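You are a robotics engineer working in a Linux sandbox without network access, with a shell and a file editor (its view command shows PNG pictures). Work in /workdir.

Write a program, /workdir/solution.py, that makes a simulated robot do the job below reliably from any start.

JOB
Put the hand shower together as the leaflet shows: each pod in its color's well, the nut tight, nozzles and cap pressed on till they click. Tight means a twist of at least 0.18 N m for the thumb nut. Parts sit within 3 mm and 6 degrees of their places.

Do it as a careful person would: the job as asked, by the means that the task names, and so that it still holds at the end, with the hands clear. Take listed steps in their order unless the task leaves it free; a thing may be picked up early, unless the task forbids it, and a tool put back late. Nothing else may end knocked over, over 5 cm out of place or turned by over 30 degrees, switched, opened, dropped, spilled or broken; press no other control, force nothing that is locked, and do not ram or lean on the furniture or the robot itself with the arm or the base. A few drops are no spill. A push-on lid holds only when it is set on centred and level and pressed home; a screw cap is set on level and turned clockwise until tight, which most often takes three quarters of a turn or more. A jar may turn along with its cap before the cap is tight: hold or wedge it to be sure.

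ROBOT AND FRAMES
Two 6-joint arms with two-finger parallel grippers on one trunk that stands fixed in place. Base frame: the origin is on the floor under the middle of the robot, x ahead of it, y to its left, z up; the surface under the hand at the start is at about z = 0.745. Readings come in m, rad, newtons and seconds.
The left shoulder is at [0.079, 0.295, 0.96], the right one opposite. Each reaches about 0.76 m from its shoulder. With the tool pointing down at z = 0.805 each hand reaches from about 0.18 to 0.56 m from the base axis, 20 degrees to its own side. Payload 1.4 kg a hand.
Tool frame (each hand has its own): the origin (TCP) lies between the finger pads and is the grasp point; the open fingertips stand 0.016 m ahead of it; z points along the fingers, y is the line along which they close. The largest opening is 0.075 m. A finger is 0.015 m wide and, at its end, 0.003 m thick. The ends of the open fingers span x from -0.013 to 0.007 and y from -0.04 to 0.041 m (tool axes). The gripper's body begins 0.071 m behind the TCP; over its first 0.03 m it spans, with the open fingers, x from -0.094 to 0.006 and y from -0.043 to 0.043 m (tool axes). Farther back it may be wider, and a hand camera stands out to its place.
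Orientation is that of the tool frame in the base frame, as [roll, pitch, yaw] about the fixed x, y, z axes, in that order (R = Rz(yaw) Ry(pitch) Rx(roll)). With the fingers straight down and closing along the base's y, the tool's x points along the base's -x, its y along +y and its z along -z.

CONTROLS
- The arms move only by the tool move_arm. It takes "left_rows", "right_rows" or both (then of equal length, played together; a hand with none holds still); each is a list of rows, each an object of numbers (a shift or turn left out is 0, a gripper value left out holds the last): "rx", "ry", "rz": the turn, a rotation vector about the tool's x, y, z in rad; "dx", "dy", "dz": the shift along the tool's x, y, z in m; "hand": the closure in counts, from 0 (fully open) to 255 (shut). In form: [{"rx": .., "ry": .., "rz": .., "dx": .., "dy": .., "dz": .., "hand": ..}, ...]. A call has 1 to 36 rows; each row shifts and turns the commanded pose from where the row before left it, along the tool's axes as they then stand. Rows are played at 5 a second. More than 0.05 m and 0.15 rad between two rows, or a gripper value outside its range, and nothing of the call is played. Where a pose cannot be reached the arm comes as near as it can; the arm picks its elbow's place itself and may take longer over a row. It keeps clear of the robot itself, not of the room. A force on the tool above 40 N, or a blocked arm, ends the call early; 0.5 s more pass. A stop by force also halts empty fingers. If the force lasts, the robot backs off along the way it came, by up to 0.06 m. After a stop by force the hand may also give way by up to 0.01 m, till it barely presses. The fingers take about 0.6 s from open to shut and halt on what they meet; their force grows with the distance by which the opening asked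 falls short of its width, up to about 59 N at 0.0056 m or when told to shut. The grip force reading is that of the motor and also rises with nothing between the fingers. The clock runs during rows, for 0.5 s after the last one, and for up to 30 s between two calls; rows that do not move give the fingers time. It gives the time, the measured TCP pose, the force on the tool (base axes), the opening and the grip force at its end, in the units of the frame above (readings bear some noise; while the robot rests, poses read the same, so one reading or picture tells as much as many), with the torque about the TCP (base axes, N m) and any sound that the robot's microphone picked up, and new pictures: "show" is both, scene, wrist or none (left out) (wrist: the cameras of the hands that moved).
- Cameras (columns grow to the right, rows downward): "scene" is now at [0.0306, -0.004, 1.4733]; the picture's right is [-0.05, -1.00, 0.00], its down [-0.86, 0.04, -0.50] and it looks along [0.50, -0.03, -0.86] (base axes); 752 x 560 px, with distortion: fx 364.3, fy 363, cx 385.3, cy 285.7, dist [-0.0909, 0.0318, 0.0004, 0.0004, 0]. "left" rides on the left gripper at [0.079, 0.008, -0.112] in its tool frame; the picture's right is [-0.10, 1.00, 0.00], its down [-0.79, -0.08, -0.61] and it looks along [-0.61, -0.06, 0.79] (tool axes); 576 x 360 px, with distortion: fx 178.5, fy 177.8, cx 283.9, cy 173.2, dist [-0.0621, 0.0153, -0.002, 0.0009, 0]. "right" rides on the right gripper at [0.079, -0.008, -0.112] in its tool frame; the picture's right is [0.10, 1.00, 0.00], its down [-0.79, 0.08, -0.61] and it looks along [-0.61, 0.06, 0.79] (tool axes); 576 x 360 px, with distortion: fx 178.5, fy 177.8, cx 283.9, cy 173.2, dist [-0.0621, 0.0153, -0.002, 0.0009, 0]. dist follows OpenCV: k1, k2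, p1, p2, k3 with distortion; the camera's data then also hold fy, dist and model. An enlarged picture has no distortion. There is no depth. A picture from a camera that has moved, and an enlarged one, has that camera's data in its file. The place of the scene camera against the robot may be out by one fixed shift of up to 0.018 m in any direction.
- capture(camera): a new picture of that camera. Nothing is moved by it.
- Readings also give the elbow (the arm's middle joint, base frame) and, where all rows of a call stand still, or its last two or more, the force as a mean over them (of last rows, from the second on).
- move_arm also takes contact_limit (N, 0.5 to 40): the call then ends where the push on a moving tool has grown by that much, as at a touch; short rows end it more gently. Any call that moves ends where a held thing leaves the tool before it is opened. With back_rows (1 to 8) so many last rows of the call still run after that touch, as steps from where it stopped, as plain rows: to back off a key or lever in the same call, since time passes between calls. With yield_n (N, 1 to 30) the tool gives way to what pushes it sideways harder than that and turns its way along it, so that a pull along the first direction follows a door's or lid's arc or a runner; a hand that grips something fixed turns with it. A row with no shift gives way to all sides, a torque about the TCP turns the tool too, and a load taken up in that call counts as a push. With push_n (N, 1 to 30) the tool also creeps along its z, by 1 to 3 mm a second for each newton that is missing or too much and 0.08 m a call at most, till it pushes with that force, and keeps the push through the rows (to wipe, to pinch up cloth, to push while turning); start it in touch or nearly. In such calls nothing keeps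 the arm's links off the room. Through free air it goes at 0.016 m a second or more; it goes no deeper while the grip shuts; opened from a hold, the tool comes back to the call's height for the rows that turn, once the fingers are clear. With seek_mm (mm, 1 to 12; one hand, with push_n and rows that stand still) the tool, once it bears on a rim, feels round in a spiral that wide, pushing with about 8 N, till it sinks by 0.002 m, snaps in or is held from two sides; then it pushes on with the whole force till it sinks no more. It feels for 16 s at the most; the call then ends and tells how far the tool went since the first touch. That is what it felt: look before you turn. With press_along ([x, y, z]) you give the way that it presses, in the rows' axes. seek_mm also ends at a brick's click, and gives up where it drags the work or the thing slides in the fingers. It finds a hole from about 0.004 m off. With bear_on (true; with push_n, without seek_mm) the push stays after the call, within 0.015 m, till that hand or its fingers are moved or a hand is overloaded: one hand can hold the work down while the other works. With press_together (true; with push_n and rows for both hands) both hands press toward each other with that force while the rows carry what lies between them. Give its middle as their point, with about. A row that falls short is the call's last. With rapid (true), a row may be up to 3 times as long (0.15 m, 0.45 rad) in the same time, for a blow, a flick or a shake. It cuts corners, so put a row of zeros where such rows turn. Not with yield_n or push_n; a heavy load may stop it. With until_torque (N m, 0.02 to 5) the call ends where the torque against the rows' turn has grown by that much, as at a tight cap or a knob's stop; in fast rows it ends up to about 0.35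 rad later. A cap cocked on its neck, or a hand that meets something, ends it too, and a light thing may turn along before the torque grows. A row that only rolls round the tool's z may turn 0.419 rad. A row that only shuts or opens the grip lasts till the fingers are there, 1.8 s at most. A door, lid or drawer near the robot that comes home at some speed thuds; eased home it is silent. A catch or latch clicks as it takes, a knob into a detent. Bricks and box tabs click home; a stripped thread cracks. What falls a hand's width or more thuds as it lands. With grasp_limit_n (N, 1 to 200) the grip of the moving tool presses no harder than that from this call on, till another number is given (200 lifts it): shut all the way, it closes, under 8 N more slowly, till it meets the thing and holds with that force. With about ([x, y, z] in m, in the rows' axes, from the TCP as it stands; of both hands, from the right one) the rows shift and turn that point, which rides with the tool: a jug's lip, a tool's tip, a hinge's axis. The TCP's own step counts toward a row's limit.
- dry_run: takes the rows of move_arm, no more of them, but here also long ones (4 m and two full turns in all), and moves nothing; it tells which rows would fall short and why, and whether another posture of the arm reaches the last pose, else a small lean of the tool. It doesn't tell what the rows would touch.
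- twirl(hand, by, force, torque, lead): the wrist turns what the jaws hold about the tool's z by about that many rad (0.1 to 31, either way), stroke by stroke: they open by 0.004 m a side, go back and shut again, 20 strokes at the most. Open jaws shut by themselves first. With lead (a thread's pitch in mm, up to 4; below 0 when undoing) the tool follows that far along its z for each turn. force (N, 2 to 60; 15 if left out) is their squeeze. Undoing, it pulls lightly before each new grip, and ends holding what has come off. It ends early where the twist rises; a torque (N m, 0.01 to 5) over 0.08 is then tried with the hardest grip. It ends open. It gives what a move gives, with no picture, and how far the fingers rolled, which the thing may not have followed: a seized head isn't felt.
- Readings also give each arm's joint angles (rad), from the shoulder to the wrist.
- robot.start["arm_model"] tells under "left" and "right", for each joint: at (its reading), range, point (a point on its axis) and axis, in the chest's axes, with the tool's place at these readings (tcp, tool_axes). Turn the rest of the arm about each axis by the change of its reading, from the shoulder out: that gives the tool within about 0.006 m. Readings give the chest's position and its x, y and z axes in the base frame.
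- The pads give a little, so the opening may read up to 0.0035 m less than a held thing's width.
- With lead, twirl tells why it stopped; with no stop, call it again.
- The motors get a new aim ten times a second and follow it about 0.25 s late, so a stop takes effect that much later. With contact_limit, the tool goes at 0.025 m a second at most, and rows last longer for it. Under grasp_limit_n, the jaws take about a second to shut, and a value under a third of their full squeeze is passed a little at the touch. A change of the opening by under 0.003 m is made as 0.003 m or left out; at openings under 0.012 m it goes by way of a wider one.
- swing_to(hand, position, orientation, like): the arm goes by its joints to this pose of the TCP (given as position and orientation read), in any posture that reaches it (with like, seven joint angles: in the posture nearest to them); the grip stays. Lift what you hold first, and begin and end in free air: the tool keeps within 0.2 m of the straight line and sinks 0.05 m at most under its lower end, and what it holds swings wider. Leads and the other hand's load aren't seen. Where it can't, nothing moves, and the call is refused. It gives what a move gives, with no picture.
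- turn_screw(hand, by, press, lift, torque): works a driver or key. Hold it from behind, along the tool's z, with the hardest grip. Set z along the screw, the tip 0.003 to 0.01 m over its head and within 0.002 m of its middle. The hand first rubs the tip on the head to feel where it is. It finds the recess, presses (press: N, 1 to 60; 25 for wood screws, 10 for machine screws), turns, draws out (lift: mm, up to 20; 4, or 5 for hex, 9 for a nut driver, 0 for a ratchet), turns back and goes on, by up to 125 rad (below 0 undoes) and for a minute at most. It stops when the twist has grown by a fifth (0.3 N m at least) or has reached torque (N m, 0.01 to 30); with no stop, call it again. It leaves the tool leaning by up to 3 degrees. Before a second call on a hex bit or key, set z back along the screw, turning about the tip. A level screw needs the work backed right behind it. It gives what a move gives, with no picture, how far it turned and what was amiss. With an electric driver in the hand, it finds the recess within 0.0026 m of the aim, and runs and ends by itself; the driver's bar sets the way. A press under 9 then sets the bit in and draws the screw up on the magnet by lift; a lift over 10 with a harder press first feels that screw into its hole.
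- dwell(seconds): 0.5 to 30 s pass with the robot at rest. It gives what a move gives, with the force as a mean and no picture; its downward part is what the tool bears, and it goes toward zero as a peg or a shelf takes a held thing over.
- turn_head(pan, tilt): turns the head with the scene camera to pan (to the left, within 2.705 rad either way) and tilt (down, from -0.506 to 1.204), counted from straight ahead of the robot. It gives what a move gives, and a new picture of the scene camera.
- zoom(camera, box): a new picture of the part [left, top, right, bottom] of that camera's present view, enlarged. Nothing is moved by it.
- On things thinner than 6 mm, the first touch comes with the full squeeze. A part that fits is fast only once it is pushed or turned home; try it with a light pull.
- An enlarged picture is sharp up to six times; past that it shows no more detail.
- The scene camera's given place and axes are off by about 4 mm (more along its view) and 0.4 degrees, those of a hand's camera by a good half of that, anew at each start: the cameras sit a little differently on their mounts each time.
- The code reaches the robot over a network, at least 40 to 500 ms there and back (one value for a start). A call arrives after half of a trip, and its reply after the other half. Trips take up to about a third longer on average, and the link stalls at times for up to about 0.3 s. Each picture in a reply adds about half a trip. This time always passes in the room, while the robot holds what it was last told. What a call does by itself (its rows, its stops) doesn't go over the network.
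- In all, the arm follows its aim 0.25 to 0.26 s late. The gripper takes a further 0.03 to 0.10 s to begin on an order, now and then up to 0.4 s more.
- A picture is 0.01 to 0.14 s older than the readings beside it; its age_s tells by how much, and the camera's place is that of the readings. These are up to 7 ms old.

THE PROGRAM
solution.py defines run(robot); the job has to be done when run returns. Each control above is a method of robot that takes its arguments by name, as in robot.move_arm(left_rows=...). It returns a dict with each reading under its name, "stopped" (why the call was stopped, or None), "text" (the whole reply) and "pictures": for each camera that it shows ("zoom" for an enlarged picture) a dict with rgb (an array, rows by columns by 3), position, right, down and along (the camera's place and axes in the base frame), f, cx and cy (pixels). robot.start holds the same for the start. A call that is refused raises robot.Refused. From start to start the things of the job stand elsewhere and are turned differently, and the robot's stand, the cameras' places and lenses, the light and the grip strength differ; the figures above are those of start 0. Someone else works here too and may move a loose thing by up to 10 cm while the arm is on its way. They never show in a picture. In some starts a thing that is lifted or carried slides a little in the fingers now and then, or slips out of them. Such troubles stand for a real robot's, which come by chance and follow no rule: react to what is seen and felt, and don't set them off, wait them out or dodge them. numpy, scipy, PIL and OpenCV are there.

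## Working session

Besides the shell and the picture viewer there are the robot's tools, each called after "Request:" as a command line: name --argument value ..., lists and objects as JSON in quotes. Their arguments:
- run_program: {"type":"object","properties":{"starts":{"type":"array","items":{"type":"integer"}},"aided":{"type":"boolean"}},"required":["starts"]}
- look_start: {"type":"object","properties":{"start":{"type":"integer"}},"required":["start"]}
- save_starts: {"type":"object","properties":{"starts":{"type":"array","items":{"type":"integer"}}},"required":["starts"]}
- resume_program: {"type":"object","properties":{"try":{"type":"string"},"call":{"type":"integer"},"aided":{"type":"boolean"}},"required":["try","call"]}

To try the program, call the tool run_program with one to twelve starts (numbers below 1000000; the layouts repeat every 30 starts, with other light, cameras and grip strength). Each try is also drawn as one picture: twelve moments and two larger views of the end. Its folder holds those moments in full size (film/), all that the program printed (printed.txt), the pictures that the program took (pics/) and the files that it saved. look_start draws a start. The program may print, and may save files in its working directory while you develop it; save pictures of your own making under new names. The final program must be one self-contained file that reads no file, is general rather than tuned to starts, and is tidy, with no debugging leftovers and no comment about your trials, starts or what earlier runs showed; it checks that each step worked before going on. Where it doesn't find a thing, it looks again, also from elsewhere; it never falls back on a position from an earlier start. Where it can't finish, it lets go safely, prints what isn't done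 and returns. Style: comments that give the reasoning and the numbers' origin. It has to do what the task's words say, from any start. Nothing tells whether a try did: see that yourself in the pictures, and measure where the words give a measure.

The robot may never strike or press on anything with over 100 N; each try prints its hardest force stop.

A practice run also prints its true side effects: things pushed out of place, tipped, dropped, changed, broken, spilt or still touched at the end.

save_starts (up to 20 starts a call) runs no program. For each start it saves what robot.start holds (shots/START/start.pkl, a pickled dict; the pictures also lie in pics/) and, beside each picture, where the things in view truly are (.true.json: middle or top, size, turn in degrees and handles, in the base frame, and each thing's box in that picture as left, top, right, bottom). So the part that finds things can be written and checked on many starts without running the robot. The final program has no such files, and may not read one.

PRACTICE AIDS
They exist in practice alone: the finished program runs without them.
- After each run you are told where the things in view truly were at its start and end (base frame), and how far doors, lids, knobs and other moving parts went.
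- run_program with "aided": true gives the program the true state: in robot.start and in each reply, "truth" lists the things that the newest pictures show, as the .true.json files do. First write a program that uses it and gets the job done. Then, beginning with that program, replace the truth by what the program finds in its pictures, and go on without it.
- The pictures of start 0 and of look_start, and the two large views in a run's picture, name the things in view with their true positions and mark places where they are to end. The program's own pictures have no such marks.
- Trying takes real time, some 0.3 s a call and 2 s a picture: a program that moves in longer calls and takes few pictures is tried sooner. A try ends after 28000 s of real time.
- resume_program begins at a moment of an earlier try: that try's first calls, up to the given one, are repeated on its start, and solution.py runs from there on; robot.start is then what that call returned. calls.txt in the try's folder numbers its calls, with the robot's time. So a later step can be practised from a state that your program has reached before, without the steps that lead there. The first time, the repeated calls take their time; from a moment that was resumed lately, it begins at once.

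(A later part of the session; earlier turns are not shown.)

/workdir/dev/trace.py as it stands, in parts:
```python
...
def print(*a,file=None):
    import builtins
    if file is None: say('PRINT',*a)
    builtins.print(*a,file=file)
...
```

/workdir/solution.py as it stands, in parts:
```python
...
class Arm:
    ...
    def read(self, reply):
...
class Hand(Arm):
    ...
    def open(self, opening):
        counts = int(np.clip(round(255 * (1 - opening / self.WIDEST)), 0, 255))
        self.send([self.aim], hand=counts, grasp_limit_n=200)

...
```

```bash
cd /workdir && ls parts && tail -c 300 parts/30_vision.py | cat -A | tail -8 && head -8 parts/35_overview.py | cat -A && cat build.py
```

```text
10_base.py
20_shapes.py
30_vision.py
35_overview.py
40_arm.py
50_hand.py
60_table.py
70_plan.py
80_job.py
90_steps.py
stance)$
                    guesses.append((score - 0.004 * guess @ prior @ guess, guess))$
        guesses.sort(key=lambda item: -item[0])$
        best = max((refine(guess) for _, guess in guesses[:starts]), key=merit)$
        return max([best] + [refine(best.x + hop) for hop in hops], key=merit)$
$
$
# ---------------------------------------------------------------- finding things on the table$
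$
def disc(radius):$
    return cv2.getStructuringElement(cv2.MORPH_ELLIPSE, (2 * radius + 1,) * 2)$
$
$
class Overview(Picture):$
    """Pictures taken from one place, redrawn as if the camera looked straight down.$
import sys,glob,re
# usage: build.py [final] [extra files appended]
args=sys.argv[1:]; final='final' in args
src=''.join(open(f).read() for f in sorted(glob.glob('parts/*.py')))
if final: src=''.join(l for l in src.splitlines(True) if '# DEV' not in l)
for f in args:
    if f.endswith('.py'): src+='\n\n'+open(f).read()
open('solution.py','w').write(src)
compile(src,'solution.py','exec'); print(len(src.splitlines()),'lines')
```

```bash
cd /workdir && python3 build.py final && sed -n 770,790p solution.py | cat -A | cut -c1-120; grep -n "^# -----" solution.py; python3 - <<'E'
import re
s=open('/workdir/solution.py').read()
for m in re.finditer(r'\n{4,}',s): print('blank run at line',s[:m.start()].count('\n')+1,len(m.group())-1)
E
```

```text
2145 lines
    def well_colours(self, body):$
        """The kind of pod that belongs in each of the body's wells, by the colours of their rims."""$
        poses = [inverse(self.pose) @ body.pose @ frame((*well * MM, 0)) for well in WELLS]$
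        seen = np.log([self.tint(self.circles(pose, (15.8, 16.4), WELL_TOP)) for pose in poses])$
        # The light tints all three alike, so the right order is off by the same factor in each.$
        return min(itertools.permutations(PODS),$
                   key=lambda pods: np.var(seen - np.log([pod.colour for pod in pods]), axis=0).sum())$
$
$
$
$
# ---------------------------------------------------------------- the arms$
$
class Chain:$
    """Kinematics of one arm, for many poses at once."""$
    JOINTS = [0, 1, 3, 4, 5, 6]   # the third of the seven readings is no joint$
$
    def __init__(self, start, side):$
        model = start['arm_model'][side]$
        chest = frame(start['chest position'], np.transpose(start['chest axes']))$
        self.at, self.limits, point, axis = (np.array(model[key], float)[self.JOINTS]$
45:# ---------------------------------------------------------------- rigid motions
110:# ---------------------------------------------------------------- the parts' shapes
409:# ---------------------------------------------------------------- fitting shapes to pictures
611:# ---------------------------------------------------------------- finding things on the table
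781:# ---------------------------------------------------------------- the arms
973:# ---------------------------------------------------------------- a hand and its camera
1257:# ---------------------------------------------------------------- what stands on the table
1294:# ---------------------------------------------------------------- choosing how to grip and go
1494:# ---------------------------------------------------------------- looking round and moving parts
1759:# ---------------------------------------------------------------- the leaflet's steps
blank run at line 776 4
```

```bash
cd /workdir && sed -n 1,420p solution.py
```

```text
"""Assemble the hand shower as its leaflet shows.

The head's camera finds the parts, and the body is set where the hands can work on it upright.
Then, in the leaflet's order, each part is gripped, lined up over its seat and lowered or pressed
home, and the nut is screwed tight. The arms are soft and their readings are some millimetres off,
so before every grip and every fit the hand's camera measures the parts, by fitting their edges to
an enlarged picture. After any trouble the hands are cleared, the table is looked over again and
the step is begun anew.

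Lengths are in m and angles in rad unless a comment says otherwise; poses are 4 x 4 matrices.
"""
import contextlib
import itertools
from dataclasses import dataclass

import cv2
import numpy as np
from scipy.spatial import ConvexHull
from scipy.spatial.transform import Rotation

MM = 1e-3
DEG = np.pi / 180
UP = np.array([0.0, 0.0, 1.0])
TABLE = 0.745                         # height of the table top, from the task
DOWN = np.diag([-1.0, 1.0, -1.0])     # tool axes with the fingers straight down
ROUND = np.arange(24) * 15 * DEG      # the yaws tried where a yaw is free or unknown


class Trouble(Exception):
    """A step did not work; it may be tried again after a fresh look."""


class Stopped(Trouble):
    """The robot ended a move early."""


class Tipped(Exception):
    """A part lies another way up than was thought, so the step has to be planned anew."""


class Hopeless(Exception):
    """The job cannot be finished."""


# ---------------------------------------------------------------- rigid motions

def turn(vector):
    return Rotation.from_rotvec(vector).as_matrix()


def turn_vector(matrix):
    return Rotation.from_matrix(matrix).as_rotvec()


def frame(place=(0, 0, 0), axes=np.eye(3)):
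    pose = np.eye(4)
    pose[:3, :3], pose[:3, 3] = axes, place
    return pose


def inverse(pose):
    return frame(-pose[:3, :3].T @ pose[:3, 3], pose[:3, :3].T)


def apply(pose, points):
    """Points that are given in a pose's frame, in the frame of its parent."""
    return np.asarray(points) @ pose[:3, :3].T + pose[:3, 3]


def shifted(poses, shift):
    """One pose or several, shifted along their parent's axes."""
    poses = np.array(poses)
    poses[..., :3, 3] += shift
    return poses


def nudged(pose, x):
    """A pose shifted by x[:3] and turned about its origin by x[3:], both in its parent's axes."""
    return frame(pose[:3, 3] + x[:3], turn(x[3:]) @ pose[:3, :3])


def standing(xy, yaw=0.0, height=0.0):
    """Pose of an upright thing whose foot is `height` above the table."""
    return frame((xy[0], xy[1], TABLE + height), turn(UP * yaw))


def ray(angle):
    """The unit vector in the plane at this angle from x."""
    return np.array([np.cos(angle), np.sin(angle)])


def bearing(vector):
    """A vector's angle from x, seen from above."""
    return float(np.arctan2(vector[1], vector[0]))


def wrap(angle, period=2 * np.pi):
    return (angle + period / 2) % period - period / 2


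def lean(pose):
    """Angle between a pose's z axis and the vertical."""
    return float(np.arccos(np.clip(pose[2, 2], -1, 1)))


def norm(vector):
    return float(np.linalg.norm(vector))


# ---------------------------------------------------------------- the parts' shapes

class Shape:
    """Edges that a camera can see on a thing, and the solids that hide edges.

    Given in mm, z up from the thing's foot. tubes: (x, y, inner r, outer r, z0, z1);
    circles: (x, y, r, z); lines: two ends; rods, whose outlines are edges: two ends (x, y, z, r).
    """

    def __init__(self, tubes=(), circles=(), rods=(), lines=()):
        self.tubes = np.array(tubes, float).reshape(-1, 6)
        self.circles = np.array(circles, float).reshape(-1, 4)
        self.rods = np.array(rods, float).reshape(-1, 2, 4)
        self.lines = np.array(lines, float).reshape(-1, 2, 3)

    def __add__(self, other):
        return Shape(*(np.concatenate([getattr(self, field), getattr(other, field)])
                       for field in ('tubes', 'circles', 'rods', 'lines')))

    def moved(self, x, y, z, yaw=0.0):
        shape = Shape() + self
        for field in vars(shape).values():
            field[..., :2] = field[..., :2] @ turn(UP * yaw)[:2, :2].T + (x, y)
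        shape.tubes[:, 4:] += z
        shape.circles[:, 3] += z
        shape.rods[..., 2] += z
        shape.lines[..., 2] += z
        return shape

    def rim(self):
        """Radius and height of the highest of the wide circles."""
        wide = self.circles[self.circles[:, 2] > 0.95 * self.circles[:, 2].max()]
        return wide[wide[:, 3].argmax(), 2:]

    def skin(self):
        """Points (m) round the tubes' rims."""
        return np.array([(*((x, y) + outer * ray(angle)), z) for x, y, _, outer, *ends in self.tubes
                         for angle in np.linspace(0, 2 * np.pi, 4 + int(outer / 3), endpoint=False)
                         for z in ends]) * MM

    def edges(self, eye):
        """Points (m) and directions along the edges that are in sight from `eye`."""
        points, directions = [], []
        for x, y, radius, z in self.circles:
            count = int(np.clip(6 * radius, 10, 170))
            round_ = ray(np.arange(count) * 2 * np.pi / count).T
            points.append(np.c_[(x, y) + radius * round_, np.full(count, z)])
            directions.append(np.c_[-round_[:, 1], round_[:, 0], np.zeros(count)])
        lines = list(self.lines)
        for rod in self.rods:
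            ends, radii = rod[:, :3], rod[:, 3:]
            axis = (ends[1] - ends[0]) / norm(ends[1] - ends[0])
            side = np.cross(axis, eye / MM - ends[0])
            if norm(side) > 1.2 * radii.max():
                forward = radii.mean() / norm(side)
                side /= norm(side)
                for aside in np.sqrt(1 - forward ** 2) * np.array([1, -1]):
                    lines.append(ends + radii * (forward * np.cross(side, axis) + aside * side))
        for start, end in lines:
            count = max(2, int(norm(end - start) / 1.6))
            points.append(start + (np.arange(count)[:, None] + 0.5) / count * (end - start))
            directions.append(np.tile((end - start) / norm(end - start), (count, 1)))
        points, directions = np.vstack(points) * MM, np.vstack(directions)
        seen = ~self.hides(eye, points)
        return points[seen], directions[seen]

    def hides(self, eye, points, grow=-0.2):
        """Which points lie behind a solid; it is shrunk a little so as not to hide its own edges."""
        points, sight = points / MM, (eye - points) / MM
        rise = np.where(np.abs(sight[:, 2]) < 1e-6, 1e-6, sight[:, 2])
        flat = sight[:, :2]
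        hidden = np.zeros(len(points), bool)
        for x, y, inner, outer, z0, z1 in self.tubes:
            ends = (np.array([[z0 - grow], [z1 + grow]]) - points[:, 2]) / rise
            enter, leave = np.maximum(ends.min(0), 0), np.minimum(ends.max(0), 1)
            offset = points[:, :2] - (x, y)
            nearest = -(offset * flat).sum(1) / ((flat * flat).sum(1) + 1e-9)
            along = np.array([np.clip(nearest, enter, np.maximum(enter, leave)), enter, leave])
            radius = np.linalg.norm(offset + along[..., None] * flat, axis=2)
            hidden |= (leave > enter) & (radius[0] < outer + grow) & (radius.max(0) > inner - grow)
        return hidden


def wall(radius, z0, z1):
    """The rod that gives an upright cylinder its two outlines."""
    return [((0, 0, z0, radius), (0, 0, z1, radius))]


def square(half, z):
    """The four lines of a level square round the axis."""
    corners = [(half, half, z), (-half, half, z), (-half, -half, z), (half, -half, z)]
    return [(corners[i - 1], corners[i]) for i in range(4)]


# Sizes in mm, measured by fitting these shapes to enlarged pictures of the parts.
# The body's x axis runs along its handle.
FLOOR, WELL_TOP, RIM, POST_TOP, ROD_TOP = 6.0, 12.5, 22.0, 64.0, 76.0
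WELLS = [28 * ray(angle * DEG) for angle in (90, 210, 330)]
HOLES = [35 * ray(angle * DEG) for angle in (0, 90, 180, 270)]

BODY = Shape(
    tubes=[(0, 0, 50.3, 54.75, 0, RIM), (0, 0, 0, 54.75, 0, FLOOR), (0, 0, 0, 4.2, 0, POST_TOP),
           (0, 0, 0, 3, 0, ROD_TOP - 1)] + [(x, y, 14.7, 17.1, FLOOR, WELL_TOP) for x, y in WELLS]
    + [(x, 0, 0, 9.5, 0, 22) for x in range(65, 200, 16)],
    circles=[(0, 0, 54.75, RIM), (0, 0, 51, RIM), (0, 0, 50, FLOOR), (0, 0, 54.75, 3.4),
             (0, 0, 2, ROD_TOP)]
    + [(x, y, r, z) for x, y in WELLS
       for r, z in ((17.1, WELL_TOP), (15.55, WELL_TOP), (17.1, FLOOR), (14.4, FLOOR))],
    rods=wall(3, POST_TOP, ROD_TOP - 2) + [((95, 0, 10.5, 11.5), (185, 0, 10.5, 11.5))],
    lines=square(4, POST_TOP)
    + [((x, y, FLOOR), (x, y, POST_TOP)) for x in (-4, 4) for y in (-4, 4)])
POD = Shape(tubes=[(0, 0, 0, 14, 0, 26)], circles=[(0, 0, 14, 26), (0, 0, 14, 1.2)],
            rods=wall(14, 1.2, 26))
RING = Shape(tubes=[(0, 0, 45.5, 55, 5, 19), (0, 0, 45.5, 49.5, 0, 19)],
             circles=[(0, 0, 55, 19), (0, 0, 45.5, 19), (0, 0, 55, 5), (0, 0, 45.5, 0)],
             rods=wall(55, 5, 19))
SPREADER = Shape(tubes=[(0, 0, 6.2, 44.5, 0, 3), (0, 0, 6.2, 9.6, 0, 17)],
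                 circles=[(0, 0, 44.5, 3), (0, 0, 9.6, 17), (0, 0, 6.2, 17), (0, 0, 9.6, 3)],
                 rods=wall(9.6, 3, 17))
ROTOR = Shape(tubes=[(0, 0, 10.4, 23.6, 0, 13)],
              circles=[(0, 0, 23.6, 13), (0, 0, 13.6, 13), (0, 0, 10.4, 13), (0, 0, 23.6, 0),
                       (0, 0, 10.4, 0)],
              rods=wall(23.6, 0, 13))
FACE = Shape(tubes=[(0, 0, 0, 55, 0, 17), (0, 0, 0, 54, 0, 18), (0, 0, 0, 13, 0, 29.5)],
             circles=[(0, 0, 54, 18), (0, 0, 55, 0), (0, 0, 13, 29.5), (0, 0, 13, 18)]
             + [(x, y, 9, 18) for x, y in HOLES],
             rods=wall(55, 0, 17), lines=square(4.25, 29.5))
NUT = Shape(tubes=[(0, 0, 0, 13, 0, 12), (0, 0, 0, 8, 0, 18)],
            circles=[(0, 0, 13, 12.4), (0, 0, 12.3, 0), (0, 0, 8.05, 18), (0, 0, 8, 12.2),
                     (0, 0, 3.27, 17.85), (0, 0, 3.3, 0)],
            rods=wall(13.3, 0.7, 12) + wall(8, 12, 18))
NOZZLE = Shape(tubes=[(0, 0, 0, 11, 5.7, 15.6), (0, 0, 0, 8, 0.9, 15.6), (0, 0, 0, 7, 0, 16.6),
                      (0, 0, 0, 10, 5.7, 16.6)],
               circles=[(0, 0, 11, 15.6), (0, 0, 11, 5.7), (0, 0, 10, 16.6), (0, 0, 8, 5.7),
                        (0, 0, 7, 0)],
               rods=wall(11, 5.7, 15.6) + wall(8, 0.9, 5.7))
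CAP = Shape(tubes=[(0, 0, 0, 12.5, 0, 11.5), (0, 0, 0, 7, 0, 14.5)],
            circles=[(0, 0, 12.5, 11.5), (0, 0, 12.5, 0), (0, 0, 9.6, 0)], rods=wall(12.5, 0, 11.5))


@dataclass(frozen=True)
class Kind:
    """What is known of a sort of part; lengths in mm."""
    name: str
    shape: Shape
    colour: tuple        # of its top, as red, green and blue over those of the table beside it
    radius: float        # of its footprint
    height: float
    width: float         # between the pads
    tip: float           # height of the fingertips above its foot when it is gripped
    seat: float = 0.0    # height of its foot above the table once it is fitted
    entries: tuple = ()  # heights above the seat at which it passes into something narrow
    offset: float = 0.0  # from its axis to where it is gripped
    symmetry: int = 0    # in how many yaws it looks the same; 0 if it is round
    clicks: bool = False
    rests: tuple = ()    # angles (degrees) from upright at which it can come to rest after a fall
    pattern: tuple = ()  # the end that is not plain, and the radii between which it is not

    @property
    def waist(self):
        """The point on its axis by which it is gripped when it has fallen over."""
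        return UP * max(self.shape.tubes[0, 4:].mean(), 8) * MM

    def resting(self, tilt):
        """Its pose when it has tipped toward x by `tilt`, with its waist over the origin."""
        axes = turn((0, tilt, 0))
        lowest = (self.shape.tubes[:, 4:] * np.cos(tilt) - self.shape.tubes[:, 3:4] * np.sin(tilt)).min()
        return frame((-axes[0] @ self.waist, 0, -lowest * MM), axes)


# Colours as the head's camera sees them; the seats follow from stacking the parts' sizes.
WHITE, BLACK, CHROME = (1.45,) * 3, (0.42,) * 3, ()     # chrome mirrors whatever is about
ORANGE, BLUE, YELLOW = (1.4, 0.87, 0.5), (0.38, 0.58, 1.05), (1.45, 1.3, 0.57)
RED, TEAL = (0.9, 0.33, 0.3), (0.41, 1.02, 1.0)

SHOWER = Kind('body', BODY, CHROME, 55, ROD_TOP, 8, 30, symmetry=1)
PODS = [Kind(name, POD, colour, 14, 26, 28, 13, FLOOR, (WELL_TOP - FLOOR,), rests=(90, 180),
             pattern=('top', 6.5, 10))
        for name, colour in (('white pod', WHITE), ('black pod', BLACK), ('orange pod', ORANGE))]
SPACER = Kind('spacer ring', RING, BLUE, 55, 19, 9.5, 8, RIM - 5, (5,), offset=50.25)
PLATE = Kind('spreader plate', SPREADER, YELLOW, 44.5, 17, 19.2, 7, 32, (POST_TOP - 32,))
WHEEL = Kind('rotor', ROTOR, RED, 23.6, 13, 47.2, 4.5, 35, (14,))
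FRONT = Kind('face plate', FACE, CHROME, 55, 29.5, 26, 21.5, 36, (26, 14), symmetry=4)
THUMB = Kind('thumb nut', NUT, BLACK, 13.6, 18, 26.6, 3.5, 65.7, (10.3,), rests=(90, 131, 180))
SPRAY = Kind('nozzle', NOZZLE, TEAL, 11, 17, 22, 9, 48, (6,), clicks=True, rests=(61, 92, 180),
             pattern=('top', 0, 4.6))
COVER = Kind('cap', CAP, WHITE, 12.5, 15, 25, 4, 77.5, (6,), clicks=True, rests=(100, 180),
             pattern=('foot', 6.5, 10))
ORDER = [*PODS, SPACER, PLATE, WHEEL, FRONT, THUMB, *[SPRAY] * 4, COVER]     # as on the leaflet


class Part:
    """A loose part, or the body with all that is fitted to it: where and how it rests."""

    def __init__(self, kind, xy, yaw=0.0, tilt=0, shape=None):
        self.kind, self.xy, self.yaw = kind, np.array(xy, float), yaw
        self.tilt = tilt         # degrees from upright, toward its yaw
        self.shape = shape or kind.shape
        self.doubt = 5 * MM      # of its place

    def corrected(self, x):
        """Its pose if it is off by x[:2] and turned by x[2]."""
        return standing(self.xy + x[:2], self.yaw + x[2]) @ self.kind.resting(self.tilt * DEG)

    @property
    def pose(self):
        return self.corrected(np.zeros(3))

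    def stances(self):
        """The part in all the ways in which it may have come to rest here."""
        return [Part(self.kind, self.xy, yaw, tilt) for tilt in (0, *self.kind.rests)
                for yaw in (ROUND if tilt % 180 else (0,))]

    def tubes(self):
        """Its solids as upright tubes: x, y, inner and outer radius, top (m, base frame)."""
        tubes = self.shape.tubes * MM
        tops = apply(standing(self.xy, self.yaw), tubes[:, [0, 1, 5]])
        return np.c_[tops[:, :2], tubes[:, 2:4], tops[:, 2]]


@dataclass(eq=False)
class Seat:
    """A part's place in the body: x, y and the height of its foot (mm), and its yaw there."""
    kind: Kind
    xy: np.ndarray
    height: float
    twist: float = 0.0

    def pose(self, body, height=None):
        """The part's pose there, or at another height (m) above the table."""
        height = self.height * MM if height is None else height
        return body.pose @ frame((*self.xy * MM, height), turn(UP * self.twist))


def assembled(seats):
    """The shape of the body with the parts in these seats."""
    return sum((seat.kind.shape.moved(*seat.xy, seat.height, seat.twist) for seat in seats), BODY)


class Fingers:
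    """The two fingers at a given opening, in the tool frame (mm).

    Each is a triangular plate, 3 mm thick at its tip. The outline was triangulated from the
    hand camera at several openings. Rows: z, x of the edge toward the camera, x of the far
    edge, thickness.
    """
    SECTIONS = np.array([(15.5, 6.5, 5, 2.5), (12, 6.8, -2.5, 3), (-14, 8.3, -28, 7),
                         (-45, 10, -58, 17), (-66, 11, -94, 25)])

    def __init__(self, opening):
        self.half = opening / MM / 2

    def corners(self, side, sections=SECTIONS):
        return np.array([(x, side * (self.half + y), z) for z, near, far, thick in sections
                         for x in (near, far) for y in (0, thick)]) * MM

    def pieces(self):
        """Corner points of convex pieces; the last is the gripper's body (from the task)."""
        body = np.array(list(itertools.product((-94, 10), (-62, 62), (-66, -100)))) * MM
        return [self.corners(side, self.SECTIONS[rows]) for side in (1, -1)
                for rows in (slice(0, 3), slice(2, 5))] + [body]

    def hides(self, eye, points):
        hidden = np.zeros(len(points), bool)
        for piece in self.pieces():
            planes = ConvexHull(piece).equations
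            outside = points @ planes[:, :3].T + planes[:, 3]
            rate = (eye - points) @ planes[:, :3].T
            crossing = -outside / np.where(np.abs(rate) < 1e-9, 1e-9, rate)
            enter = np.where(rate < 0, crossing, 0).max(1).clip(0)
            hidden |= enter < np.where(rate >= 0, crossing, 1).min(1).clip(max=1)
        return hidden

    def outline(self):
        """The edges by which the open fingers stand out against the table."""
        lines = []
        for side in (1, -1):
            outer = [(near, side * (self.half + thick), z) for z, near, _, thick in self.SECTIONS]
            inner = [(far, side * self.half, z) for z, _, far, _ in self.SECTIONS]
            end = (outer[0][0], side * (self.half + 0.4), outer[0][2])
            lines += [(outer[0], outer[2]), (outer[2], outer[3]), (outer[0], end), (end, inner[1]),
                      (inner[1], inner[2])]
        return Shape(lines=lines)

    def skin(self, camera):
        """Points over the hand, the wrist and the camera's housing, for clearances."""
        z = np.r_[15.5, 12:-19:-3, -26:-67:-8]
        near, far, thick = (np.interp(-z, -self.SECTIONS[:, 0], self.SECTIONS[:, i])
                            for i in (1, 2, 3))
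        points = [np.c_[near + share * (far - near), side * (self.half + out * thick), z]
                  for side in (1, -1) for share in (0, 0.33, 0.67, 1) for out in (0, 1)]
        points.append(list(itertools.product(np.linspace(-94, 6, 6), np.linspace(-43, 43, 5), (-68, -100))))
        # The arm's model puts the wrist's joints on a line 44 mm beside the TCP, up to 240 mm back.
        points.append([(*(-44, 0) + radius * ray(angle), z) for angle in ROUND[::2]
                       for z, radius in ((-130, 35), (-165, 50), (-200, 50), (-240, 40))])
        housing = np.array(list(itertools.product((-13, 0, 13), (-13, 0, 13), (-26, 0)))) * MM
        return np.vstack([np.vstack(points) * MM, apply(camera, housing)])


# ---------------------------------------------------------------- fitting shapes to pictures

@dataclass
class Match:
    """Result of a fit: the unknowns, their covariance, and the share of edges that were found."""
    x: np.ndarray
    cov: np.ndarray
    quality: float
    pose: np.ndarray     # of the shape, in the camera's frame


class Lens:
```

```bash
cd /workdir && tail -c 120 parts/35_overview.py | cat -A; echo ----; head -4 parts/40_arm.py | cat -A; python3 - <<'E'
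p='/workdir/parts/35_overview.py'; s=open(p).read()
q='/workdir/parts/40_arm.py'; t=open(q).read()
open(p,'w').write(s.rstrip('\n')+'\n\n\n'); open(q,'w').write(t.lstrip('\n'))
E
python3 build.py final; sed -n 420,780p solution.py
```

```text
tations(PODS),$
                   key=lambda pods: np.var(seen - np.log([pod.colour for pod in pods]), axis=0).sum())$
$
$
----
$
$
# ---------------------------------------------------------------- the arms$
$
2143 lines
class Lens:
    """A camera's place (as given) and its projection."""

    def __init__(self, data):
        axes = np.c_[data['right'], data['down'], data['along']]
        self.pose = frame(data['position'], Rotation.from_matrix(axes).as_matrix())
        self.focal = np.array([data['f'], data.get('fy', data['f'])])
        self.centre = np.array([data['cx'], data['cy']])
        self.bend = np.array(data.get('dist', np.zeros(5)))[:2]
        self.size = np.array(data['rgb'].shape[1::-1])

    def project(self, points):
        """Pixels of points given in the camera's frame."""
        flat = points[..., :2] / np.maximum(points[..., 2:], 0.01)
        spread = np.minimum((flat * flat).sum(-1, keepdims=True), 4)
        return self.centre + flat * self.focal * (1 + spread * (self.bend[0] + self.bend[1] * spread))

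    def inside(self, pixels, border=3):
        """Which pixels lie in the picture, clear of its border."""
        return ((pixels > border) & (pixels < self.size - 1 - border)).all(-1)

    def box(self, points):
        """Zoom box round points (camera frame): the picture's shape, six times at the most."""
        pixels = self.project(points)
        low, high = pixels.min(0), pixels.max(0)
        size = self.size * np.clip(((high - low) / self.size).max(), 1 / 6, 0.98)
        corner = np.clip((low + high - size) / 2, 0, self.size - size)
        return [float(value) for value in (*corner, *(corner + size))]


class Picture(Lens):
    """A picture with its edge maps."""

    def __init__(self, data):
        super().__init__(data)
        self.rgb = np.asarray(data['rgb'], np.float32)
        smooth = cv2.GaussianBlur(self.rgb, (0, 0), 1.0)
        self.slopes = [cv2.Sobel(smooth, cv2.CV_32F, 1 - axis, axis, scale=1 / 8) for axis in (0, 1)]
        xx, yy, xy = ((self.slopes[a] * self.slopes[b]).sum(2) for a, b in ((0, 0), (1, 1), (0, 1)))
        # Most pixels show flat surfaces, so the typical slope measures the grain.
        self.faint = max(1.5, 2.2 * float(np.sqrt(np.percentile(xx + yy, 40))))
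        # Edge direction as a doubled angle; its length saturates at 1 for clear edges.
        self.grain = np.dstack([xx - yy, 2 * xy]) / (xx + yy + (1.5 * self.faint) ** 2)[..., None]

    @staticmethod
    def sample(image, pixels):
        """An image's values at pixels, interpolated; one row for each pixel or list of pixels."""
        pixels = pixels.astype(np.float32).reshape(len(pixels), -1, 2)
        return cv2.remap(image, pixels[..., 0], pixels[..., 1], cv2.INTER_LINEAR,
                         borderMode=cv2.BORDER_REPLICATE)

    def circles(self, pose, radii, height):
        """Pixels on level circles (mm) round a pose given in the camera's frame."""
        points = [(*radius * ray(angle), height) for radius in radii for angle in ROUND]
        return self.project(apply(pose, np.array(points) * MM))

    def tint(self, pixels):
        """The typical colour at some pixels."""
        return np.median(self.sample(self.rgb, pixels)[:, 0], axis=0) + 5

    def busyness(self, pose, height, inner, outer):
        """The share of the spokes on a small part's end (mm) that cross a sharp edge."""
        spokes = np.array([[(*radius * ray(angle), height) for radius in np.arange(inner, outer, 0.2)]
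                           for angle in np.arange(72) * 5 * DEG]) * MM
        pixels = self.project(apply(pose, spokes))
        slopes = np.dstack([self.sample(slope, pixels) for slope in self.slopes])
        # Soft shading keeps its slope under a blur, while a sharp edge loses it.
        shading = np.dstack([self.sample(cv2.GaussianBlur(slope, (0, 0), 4), pixels)
                             for slope in self.slopes])
        sharp = np.linalg.norm(slopes, axis=2) - np.linalg.norm(shading, axis=2)
        return np.mean(sharp.max(1) > 1.2 * self.faint)

    def trace(self, pose, points, directions):
        """Pixels of edge points and the edges' normals in the picture."""
        pixels = self.project(apply(pose, points))
        tangent = self.project(apply(pose, points + 0.1 * MM * directions)) - pixels
        tangent /= np.linalg.norm(tangent, axis=1, keepdims=True) + 1e-12
        return pixels, np.c_[tangent[:, 1], -tangent[:, 0]]

    def shifts(self, pixels, normals, reach, blind, count):
        """The shifts of up to `reach` pixels under which most edges line up, with their scores."""
        doubled = np.c_[normals[:, 0] ** 2 - normals[:, 1] ** 2, 2 * normals[:, 0] * normals[:, 1]]
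        cells = np.round(pixels).astype(int)
        low, high = cells.min(0), cells.max(0) + 1
        template = np.zeros((high[1] - low[1], high[0] - low[0], 2), np.float32)
        np.add.at(template, (cells[:, 1] - low[1], cells[:, 0] - low[0]), doubled / len(cells))
        first, last = np.maximum(low - reach, 0), np.minimum(high + reach, self.size)
        part = np.s_[first[1]:last[1], first[0]:last[0]]
        border = np.c_[first - low + reach, high + reach - last]
        window = np.pad(self.grain[part] * (1 - blind[part][..., None]), (*border[::-1], (0, 0)))
        score = cv2.GaussianBlur(cv2.matchTemplate(window, template, cv2.TM_CCORR), (0, 0), 1.0)
        rows, columns = np.nonzero(score >= cv2.dilate(score, np.ones((7, 7))))
        best = np.argsort(-score[rows, columns])[:count]
        return [(score[rows[i], columns[i]], np.array([columns[i], rows[i]]) - reach) for i in best]

    def nearest_edges(self, pixels, normals, reach):
        """Offset along each normal to the likeliest edge within `reach`, and its clearness (0..1)."""
        steps = np.arange(-reach - 0.5, reach + 0.6, 0.5)
        line = pixels[:, None] + steps[:, None] * normals[:, None]
        across, down = (self.sample(slope, line) for slope in self.slopes)
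        nx, ny = normals[:, 0, None, None], normals[:, 1, None, None]
        slope = np.linalg.norm(across * nx + down * ny, axis=2)
        askew = np.linalg.norm(across * ny - down * nx, axis=2)
        clear = slope ** 2 / (slope ** 2 + 3 * askew ** 2 + self.faint ** 2)
        peak = (slope[:, 1:-1] >= slope[:, :-2]) & (slope[:, 1:-1] > slope[:, 2:])
        merit = peak * (clear * slope ** 0.25 * np.exp(-(steps / reach) ** 2))[:, 1:-1]
        row, best = np.arange(len(pixels)), merit.argmax(1) + 1
        before, top, after = slope[row, best - 1], slope[row, best], slope[row, best + 1]
        between = 0.25 * (before - after) / np.minimum(before - 2 * top + after, -1e-6)
        return steps[best] + between.clip(-0.5, 0.5), clear[row, best] * (merit.max(1) > 0)

    def fit(self, shape, pose_of, cov, hidden=None, blind=None, starts=3, hops=()):
        """Fit a shape to the picture.

        pose_of(x) is the shape's pose in the camera's frame for the unknowns x, which are
        expected near 0 with covariance `cov`. hidden(pose, points) tells which edge points other
        things cover; `blind` marks pixels whose edges belong to other things. The fit is begun
        from the best `starts` places of a coarse search, and again at `hops` from its result.
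        """
        prior = np.linalg.inv(cov)
        sigma = np.sqrt(np.diag(cov))
        blind = np.zeros(self.size[::-1], np.float32) if blind is None else blind

        def edges(x):
            """The edge points in sight, with their pixels and normals."""
            pose = pose_of(x)
            points, directions = shape.edges(inverse(pose)[:3, 3])
            pixels, normals = self.trace(pose, points, directions)
            keep = self.inside(pixels)
            if hidden is not None:
                keep &= ~hidden(pose, points)
            return points[keep], pixels[keep], normals[keep]

        def motion(x, points):
            """How the pixels move with each unknown: points x 2 x unknowns."""
            here = self.project(apply(pose_of(x), points))
            return np.dstack([self.project(apply(pose_of(x + step), points)) - here
                              for step in np.diag(sigma * 0.01)]) / (sigma * 0.01)

        def refine(x):
            """Robust Gauss-Newton steps toward the nearest edges, in ever narrower bands (px)."""
            for reach in (5, 3.5, 2.5, 2):
                points, pixels, normals = edges(x)
                if len(points) < 12:
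                    return Match(x, cov, 0.0, pose_of(x))
                offset, clear = self.nearest_edges(pixels, normals, reach)
                usable = self.sample(blind, pixels + offset[:, None] * normals)[:, 0] < 0.5
                rates = np.einsum('pk,pku->pu', normals, motion(x, points))
                step = np.zeros(len(x))
                for _ in range(4):
                    miss = offset - rates @ step
                    # Neighbouring edge points err alike, so each counts as if good to 1.3 px only.
                    weight = usable * clear / (1 + (miss / (0.35 * reach)) ** 2) ** 2 / 1.3 ** 2
                    normal = prior + (rates.T * weight) @ rates
                    step = np.linalg.solve(normal, (rates.T * weight) @ offset - prior @ x)
                x = x + step
            found = (usable * clear * np.exp(-(miss / 1.2) ** 2)).sum()
            return Match(x, np.linalg.inv(normal), found / max(usable.sum(), 12), pose_of(x))

        def merit(match):
            """The prior only breaks near ties: three standard deviations cost 3 % of the edges."""
            return match.quality - 0.003 * match.x @ prior @ match.x

        zero = np.zeros(len(cov))
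        points, pixels, normals = edges(zero)
        if len(points) < 12:
            return Match(zero, cov, 0.0, pose_of(zero))
        # Coarse search: over shifts in the picture, at several distances from the camera. These are
        # so close together that the shape's size changes by 4.5 px from one to the next.
        middle = points.mean(0, keepdims=True)
        moves = motion(zero, middle)[0]
        depth = np.array([norm(apply(pose_of(step), middle)) - norm(apply(pose_of(zero), middle))
                          for step in np.diag(sigma * 0.01)]) / (sigma * 0.01)
        view = np.vstack([moves, depth])
        spread = view @ cov @ view.T
        gain = cov @ view.T @ np.linalg.inv(spread)
        reach = int(np.clip(3.5 * np.sqrt(np.linalg.eigvalsh(spread[:2, :2]).max()), 4, 130))
        depth_step = 4.5 * norm(apply(pose_of(zero), middle)) / np.ptp(pixels, axis=0).max()
        layers = int(min(12, round(2.5 * np.sqrt(spread[2, 2]) / depth_step)))
        guesses = []
        for distance in depth_step * np.arange(-layers, layers + 1):
            _, pixels, normals = edges(gain @ (0, 0, distance))
            if len(pixels) >= 12:
                for score, shift in self.shifts(pixels, normals, reach, blind, starts):
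                    guess = gain @ (*shift, distance)
                    guesses.append((score - 0.004 * guess @ prior @ guess, guess))
        guesses.sort(key=lambda item: -item[0])
        best = max((refine(guess) for _, guess in guesses[:starts]), key=merit)
        return max([best] + [refine(best.x + hop) for hop in hops], key=merit)


# ---------------------------------------------------------------- finding things on the table

def disc(radius):
    return cv2.getStructuringElement(cv2.MORPH_ELLIPSE, (2 * radius + 1,) * 2)


class Overview(Picture):
    """Pictures taken from one place, redrawn as if the camera looked straight down.

    A pixel is a millimetre of the table, and level circles are round wherever they lie.
    """
    NEAR_RIGHT, FAR_LEFT = np.array([0.15, -0.7]), np.array([0.95, 0.7])     # beyond all reach
    PLACES = FAR_LEFT - np.dstack(np.mgrid[:800, :1400]) * MM                # that the pixels show

    def __init__(self, shots, correction=np.eye(4), bare=None):
        lenses = [Lens(shot) for shot in shots]
        self.eye = (correction @ lenses[0].pose)[:3, 3]
        ground = np.insert(self.PLACES, 2, TABLE, axis=2)
        rgb = cover = 0
        for shot, lens in zip(shots, lenses):
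            pixels = lens.project(apply(inverse(correction @ lens.pose), ground)).astype(np.float32)
            weight = np.minimum(pixels, lens.size - 1 - pixels).min(2, keepdims=True).clip(0, 10)
            rgb += weight * cv2.remap(shot['rgb'], pixels, None, cv2.INTER_LINEAR)
            cover += weight
        cy, cx = (self.FAR_LEFT - self.eye[:2]) / MM
        super().__init__(dict(rgb=rgb / np.maximum(cover, 1e-6), position=self.eye, cx=cx, cy=cy,
                              right=(0, -1, 0), down=(-1, 0, 0), along=(0, 0, -1),
                              f=(self.eye[2] - TABLE) / MM))
        self.bare = self.bare_table() if bare is None else bare

    def bare_table(self):
        """A mask of the smooth patches in front of the robot."""
        # Soft shadows and grain stay under 2 % from pixel to pixel.
        sharp, soft = (cv2.GaussianBlur(self.rgb, (0, 0), blur) + 20 for blur in (1.2, 3))
        rough = (np.abs(sharp / soft - 1).max(2) > 0.02).astype(np.uint8)
        count, patch = cv2.connectedComponents(1 - cv2.dilate(rough, disc(3)))
        # A patch with 30 cm^2 or more right ahead is table; the parts' smooth tops are smaller.
        ahead = (np.abs(self.PLACES - (0.48, 0)) < (0.1, 0.3)).all(2)
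        table = np.bincount(patch[ahead], minlength=count) > 3000
        table[0] = False
        return table[patch].astype(np.uint8)

    def rounds(self, shape, count):
        """The places where a shape's widest circles are likeliest to lie."""
        score = 0
        for _, _, radius, height in shape.circles[shape.circles[:, 2] > 0.9 * shape.rim()[0]]:
            # What is above the table seems larger, and farther from the spot under the camera.
            scale = 1 / (1 - height * MM / (self.eye[2] - TABLE))
            x, y = np.meshgrid(*[np.arange(-int(scale * radius) - 4, int(scale * radius) + 5)] * 2)
            band = np.exp(-((np.hypot(x, y) - scale * radius) / (1 + radius / 50)) ** 2)
            doubled = ray(2 * np.arctan2(y, x)) * band / band.sum()
            seen = sum(cv2.filter2D(self.grain[..., i], -1, doubled[i]) for i in (0, 1))
            score += cv2.warpAffine(seen, np.c_[np.eye(2) / scale, self.centre * (1 - 1 / scale)],
                                    tuple(self.size))
        rows, columns = np.nonzero((score >= cv2.dilate(score, np.ones((13, 13)))) & (score > 0.15))
        best = np.argsort(-score[rows, columns])[:count]
        return self.PLACES[rows[best], columns[best]]

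    def best_yaw(self, part):
        """The yaw at which most of the picture's edges run along a part's."""
        edges = part.shape.edges(UP)
        solids = part.shape.tubes[:, [0, 1, 5]] * MM

        def agreement(yaw):
            pose = inverse(self.pose) @ standing(part.xy, yaw)
            # The body's wells look alike in three yaws, but its handle cannot lie on bare table.
            covered = self.sample(self.bare, self.project(apply(pose, solids))) == 0
            return self.nearest_edges(*self.trace(pose, *edges), 2)[1].sum() * covered.mean()

        return max(np.arange(360 // part.kind.symmetry) * DEG, key=agreement)

    def plausible(self, part):
        """Whether a part has bare table beside it, and its kind's colour against that."""
        pose, (radius, height) = inverse(self.pose) @ standing(part.xy), part.kind.shape.rim()
        beside = self.circles(pose, radius + np.array([14, 20, 26]), height / 2)
        bare = self.sample(self.bare, beside)[:, 0] > 0
        if bare.mean() < 0.15:
            return False
        if part.kind.colour is CHROME:
            return True
        table = self.tint(beside[bare])
        seen = self.tint(self.circles(pose, (radius / 2, radius - 3, radius - 1.5), height)) / table
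        due = np.array(part.kind.colour)
        vivid = norm(due / due.mean() - 1)
        # Glare pales a colour by up to a half. Brightness varies more; it only tells black from
        # white, and on a table that is bright itself, white is hardly brighter.
        return (norm(seen / seen.mean() - due / due.mean()) < 0.15 + 0.5 * vivid
                and (vivid > 0.1 or (seen.mean() < 0.8 if due.mean() < 1 else seen.mean() > 0.97)))

    def rate(self, part, doubt):
        """Fit a part: corrects its place, and gives the share of its edges that are found."""
        def pose_of(x):
            # The camera's height is not exact either: things seem nearer or farther than they are.
            farther = x[3] * (np.r_[part.xy, TABLE] - self.eye)
            return inverse(self.pose) @ shifted(part.corrected(x), farther)

        match = self.fit(part.shape, pose_of, np.diag([doubt, doubt, 4 * DEG, 0.012]) ** 2, starts=1)
        part.xy, part.yaw = part.xy + match.x[:2], part.yaw + match.x[2]
        return match.quality * self.plausible(part)

    def candidates(self, kind, shape):
        """Places at which the picture has a kind's round outline and colour, as upright parts."""
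        for xy in self.rounds(shape, 8 if kind.radius > 20 else 40):
            part = Part(kind, xy, shape=shape)
            if self.plausible(part):
                if kind.symmetry:
                    part.yaw = self.best_yaw(part)
                yield part

    def find(self, kinds, body_shape, vacant):
        """The body and parts of these kinds; of two that claim one place the better fit wins.

        A doubtful fit counts less at the `vacant` places, where a closer look has found nothing.
        """
        wanted, found = [SHOWER, *kinds], []

        def is_new(part):
            return part.kind in wanted and all(norm(part.xy - other.xy) / MM > other.kind.radius + 4
                                               for other in found)

        def accept(claims, least):
            # Large parts go first, because small circles are found on them too.
            for quality, part in sorted(claims, key=lambda claim: (claim[1].kind.radius < 20, -claim[0])):
                if quality > least and is_new(part):
                    wanted.remove(part.kind)
                    found.append(part)

        candidates = [part for kind in dict.fromkeys(wanted)
                      for part in self.candidates(kind, body_shape if kind is SHOWER else kind.shape)]
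        claims = [(self.rate(part, 1.5 * MM), part) for part in candidates]
        # A true fit finds over a third of its edges. A small part has to show more of them to pass
        # as upright at once, since its outline is much the same when it has fallen over.
        accept([claim for claim in claims if not claim[1].kind.rests], 0.36)
        accept(claims, 0.55)
        # What is still missing may have fallen over.
        accept([(self.rate(stance, 3 * MM) - 0.08 * sum(norm(part.xy - xy) < 0.02 for xy in vacant), stance)
                for part in candidates if is_new(part) for stance in part.stances()], 0.36)
        return found

    def ground(self, parts):
        """A map of the distance to the table's edge, and tubes for the unknown things on it."""
        bare = cv2.dilate(self.bare, disc(6))
        top = cv2.fillConvexPoly(np.zeros_like(bare), cv2.convexHull(cv2.findNonZero(bare)), 1)
        unknown = top * (1 - bare)
        for part in parts:
            for x, y, _, radius, height in part.tubes():
                skin = [(*(x, y) + (radius + 12 * MM) * ray(angle), z)
                        for angle in np.arange(12) * np.pi / 6 for z in (TABLE, height)]
                outline = self.project(apply(inverse(self.pose), skin)).astype(np.int32)
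                cv2.fillConvexPoly(unknown, cv2.convexHull(outline), 0)
        depth = cv2.distanceTransform(cv2.morphologyEx(unknown, cv2.MORPH_OPEN, disc(8)), cv2.DIST_L2, 5)
        # Their heights are not seen. They are taken to rise as steeply as the leaflet, to its height,
        # and to be a little wider than they seem, since a raised rim is seen too far away.
        cells = np.s_[::16, ::16]
        inside = depth[cells] > 3
        tops = TABLE + np.minimum(0.04 + 2.5 * depth[cells][inside] * MM, 0.27)
        others = np.c_[self.PLACES[cells][inside], np.tile((0, 16 * MM), (len(tops), 1)), tops]
        return cv2.distanceTransform(top, cv2.DIST_L2, 5) * MM, others

    def well_colours(self, body):
        """The kind of pod that belongs in each of the body's wells, by the colours of their rims."""
        poses = [inverse(self.pose) @ body.pose @ frame((*well * MM, 0)) for well in WELLS]
        seen = np.log([self.tint(self.circles(pose, (15.8, 16.4), WELL_TOP)) for pose in poses])
        # The light tints all three alike, so the right order is off by the same factor in each.
        return min(itertools.permutations(PODS),
                   key=lambda pods: np.var(seen - np.log([pod.colour for pod in pods]), axis=0).sum())


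# ---------------------------------------------------------------- the arms
```

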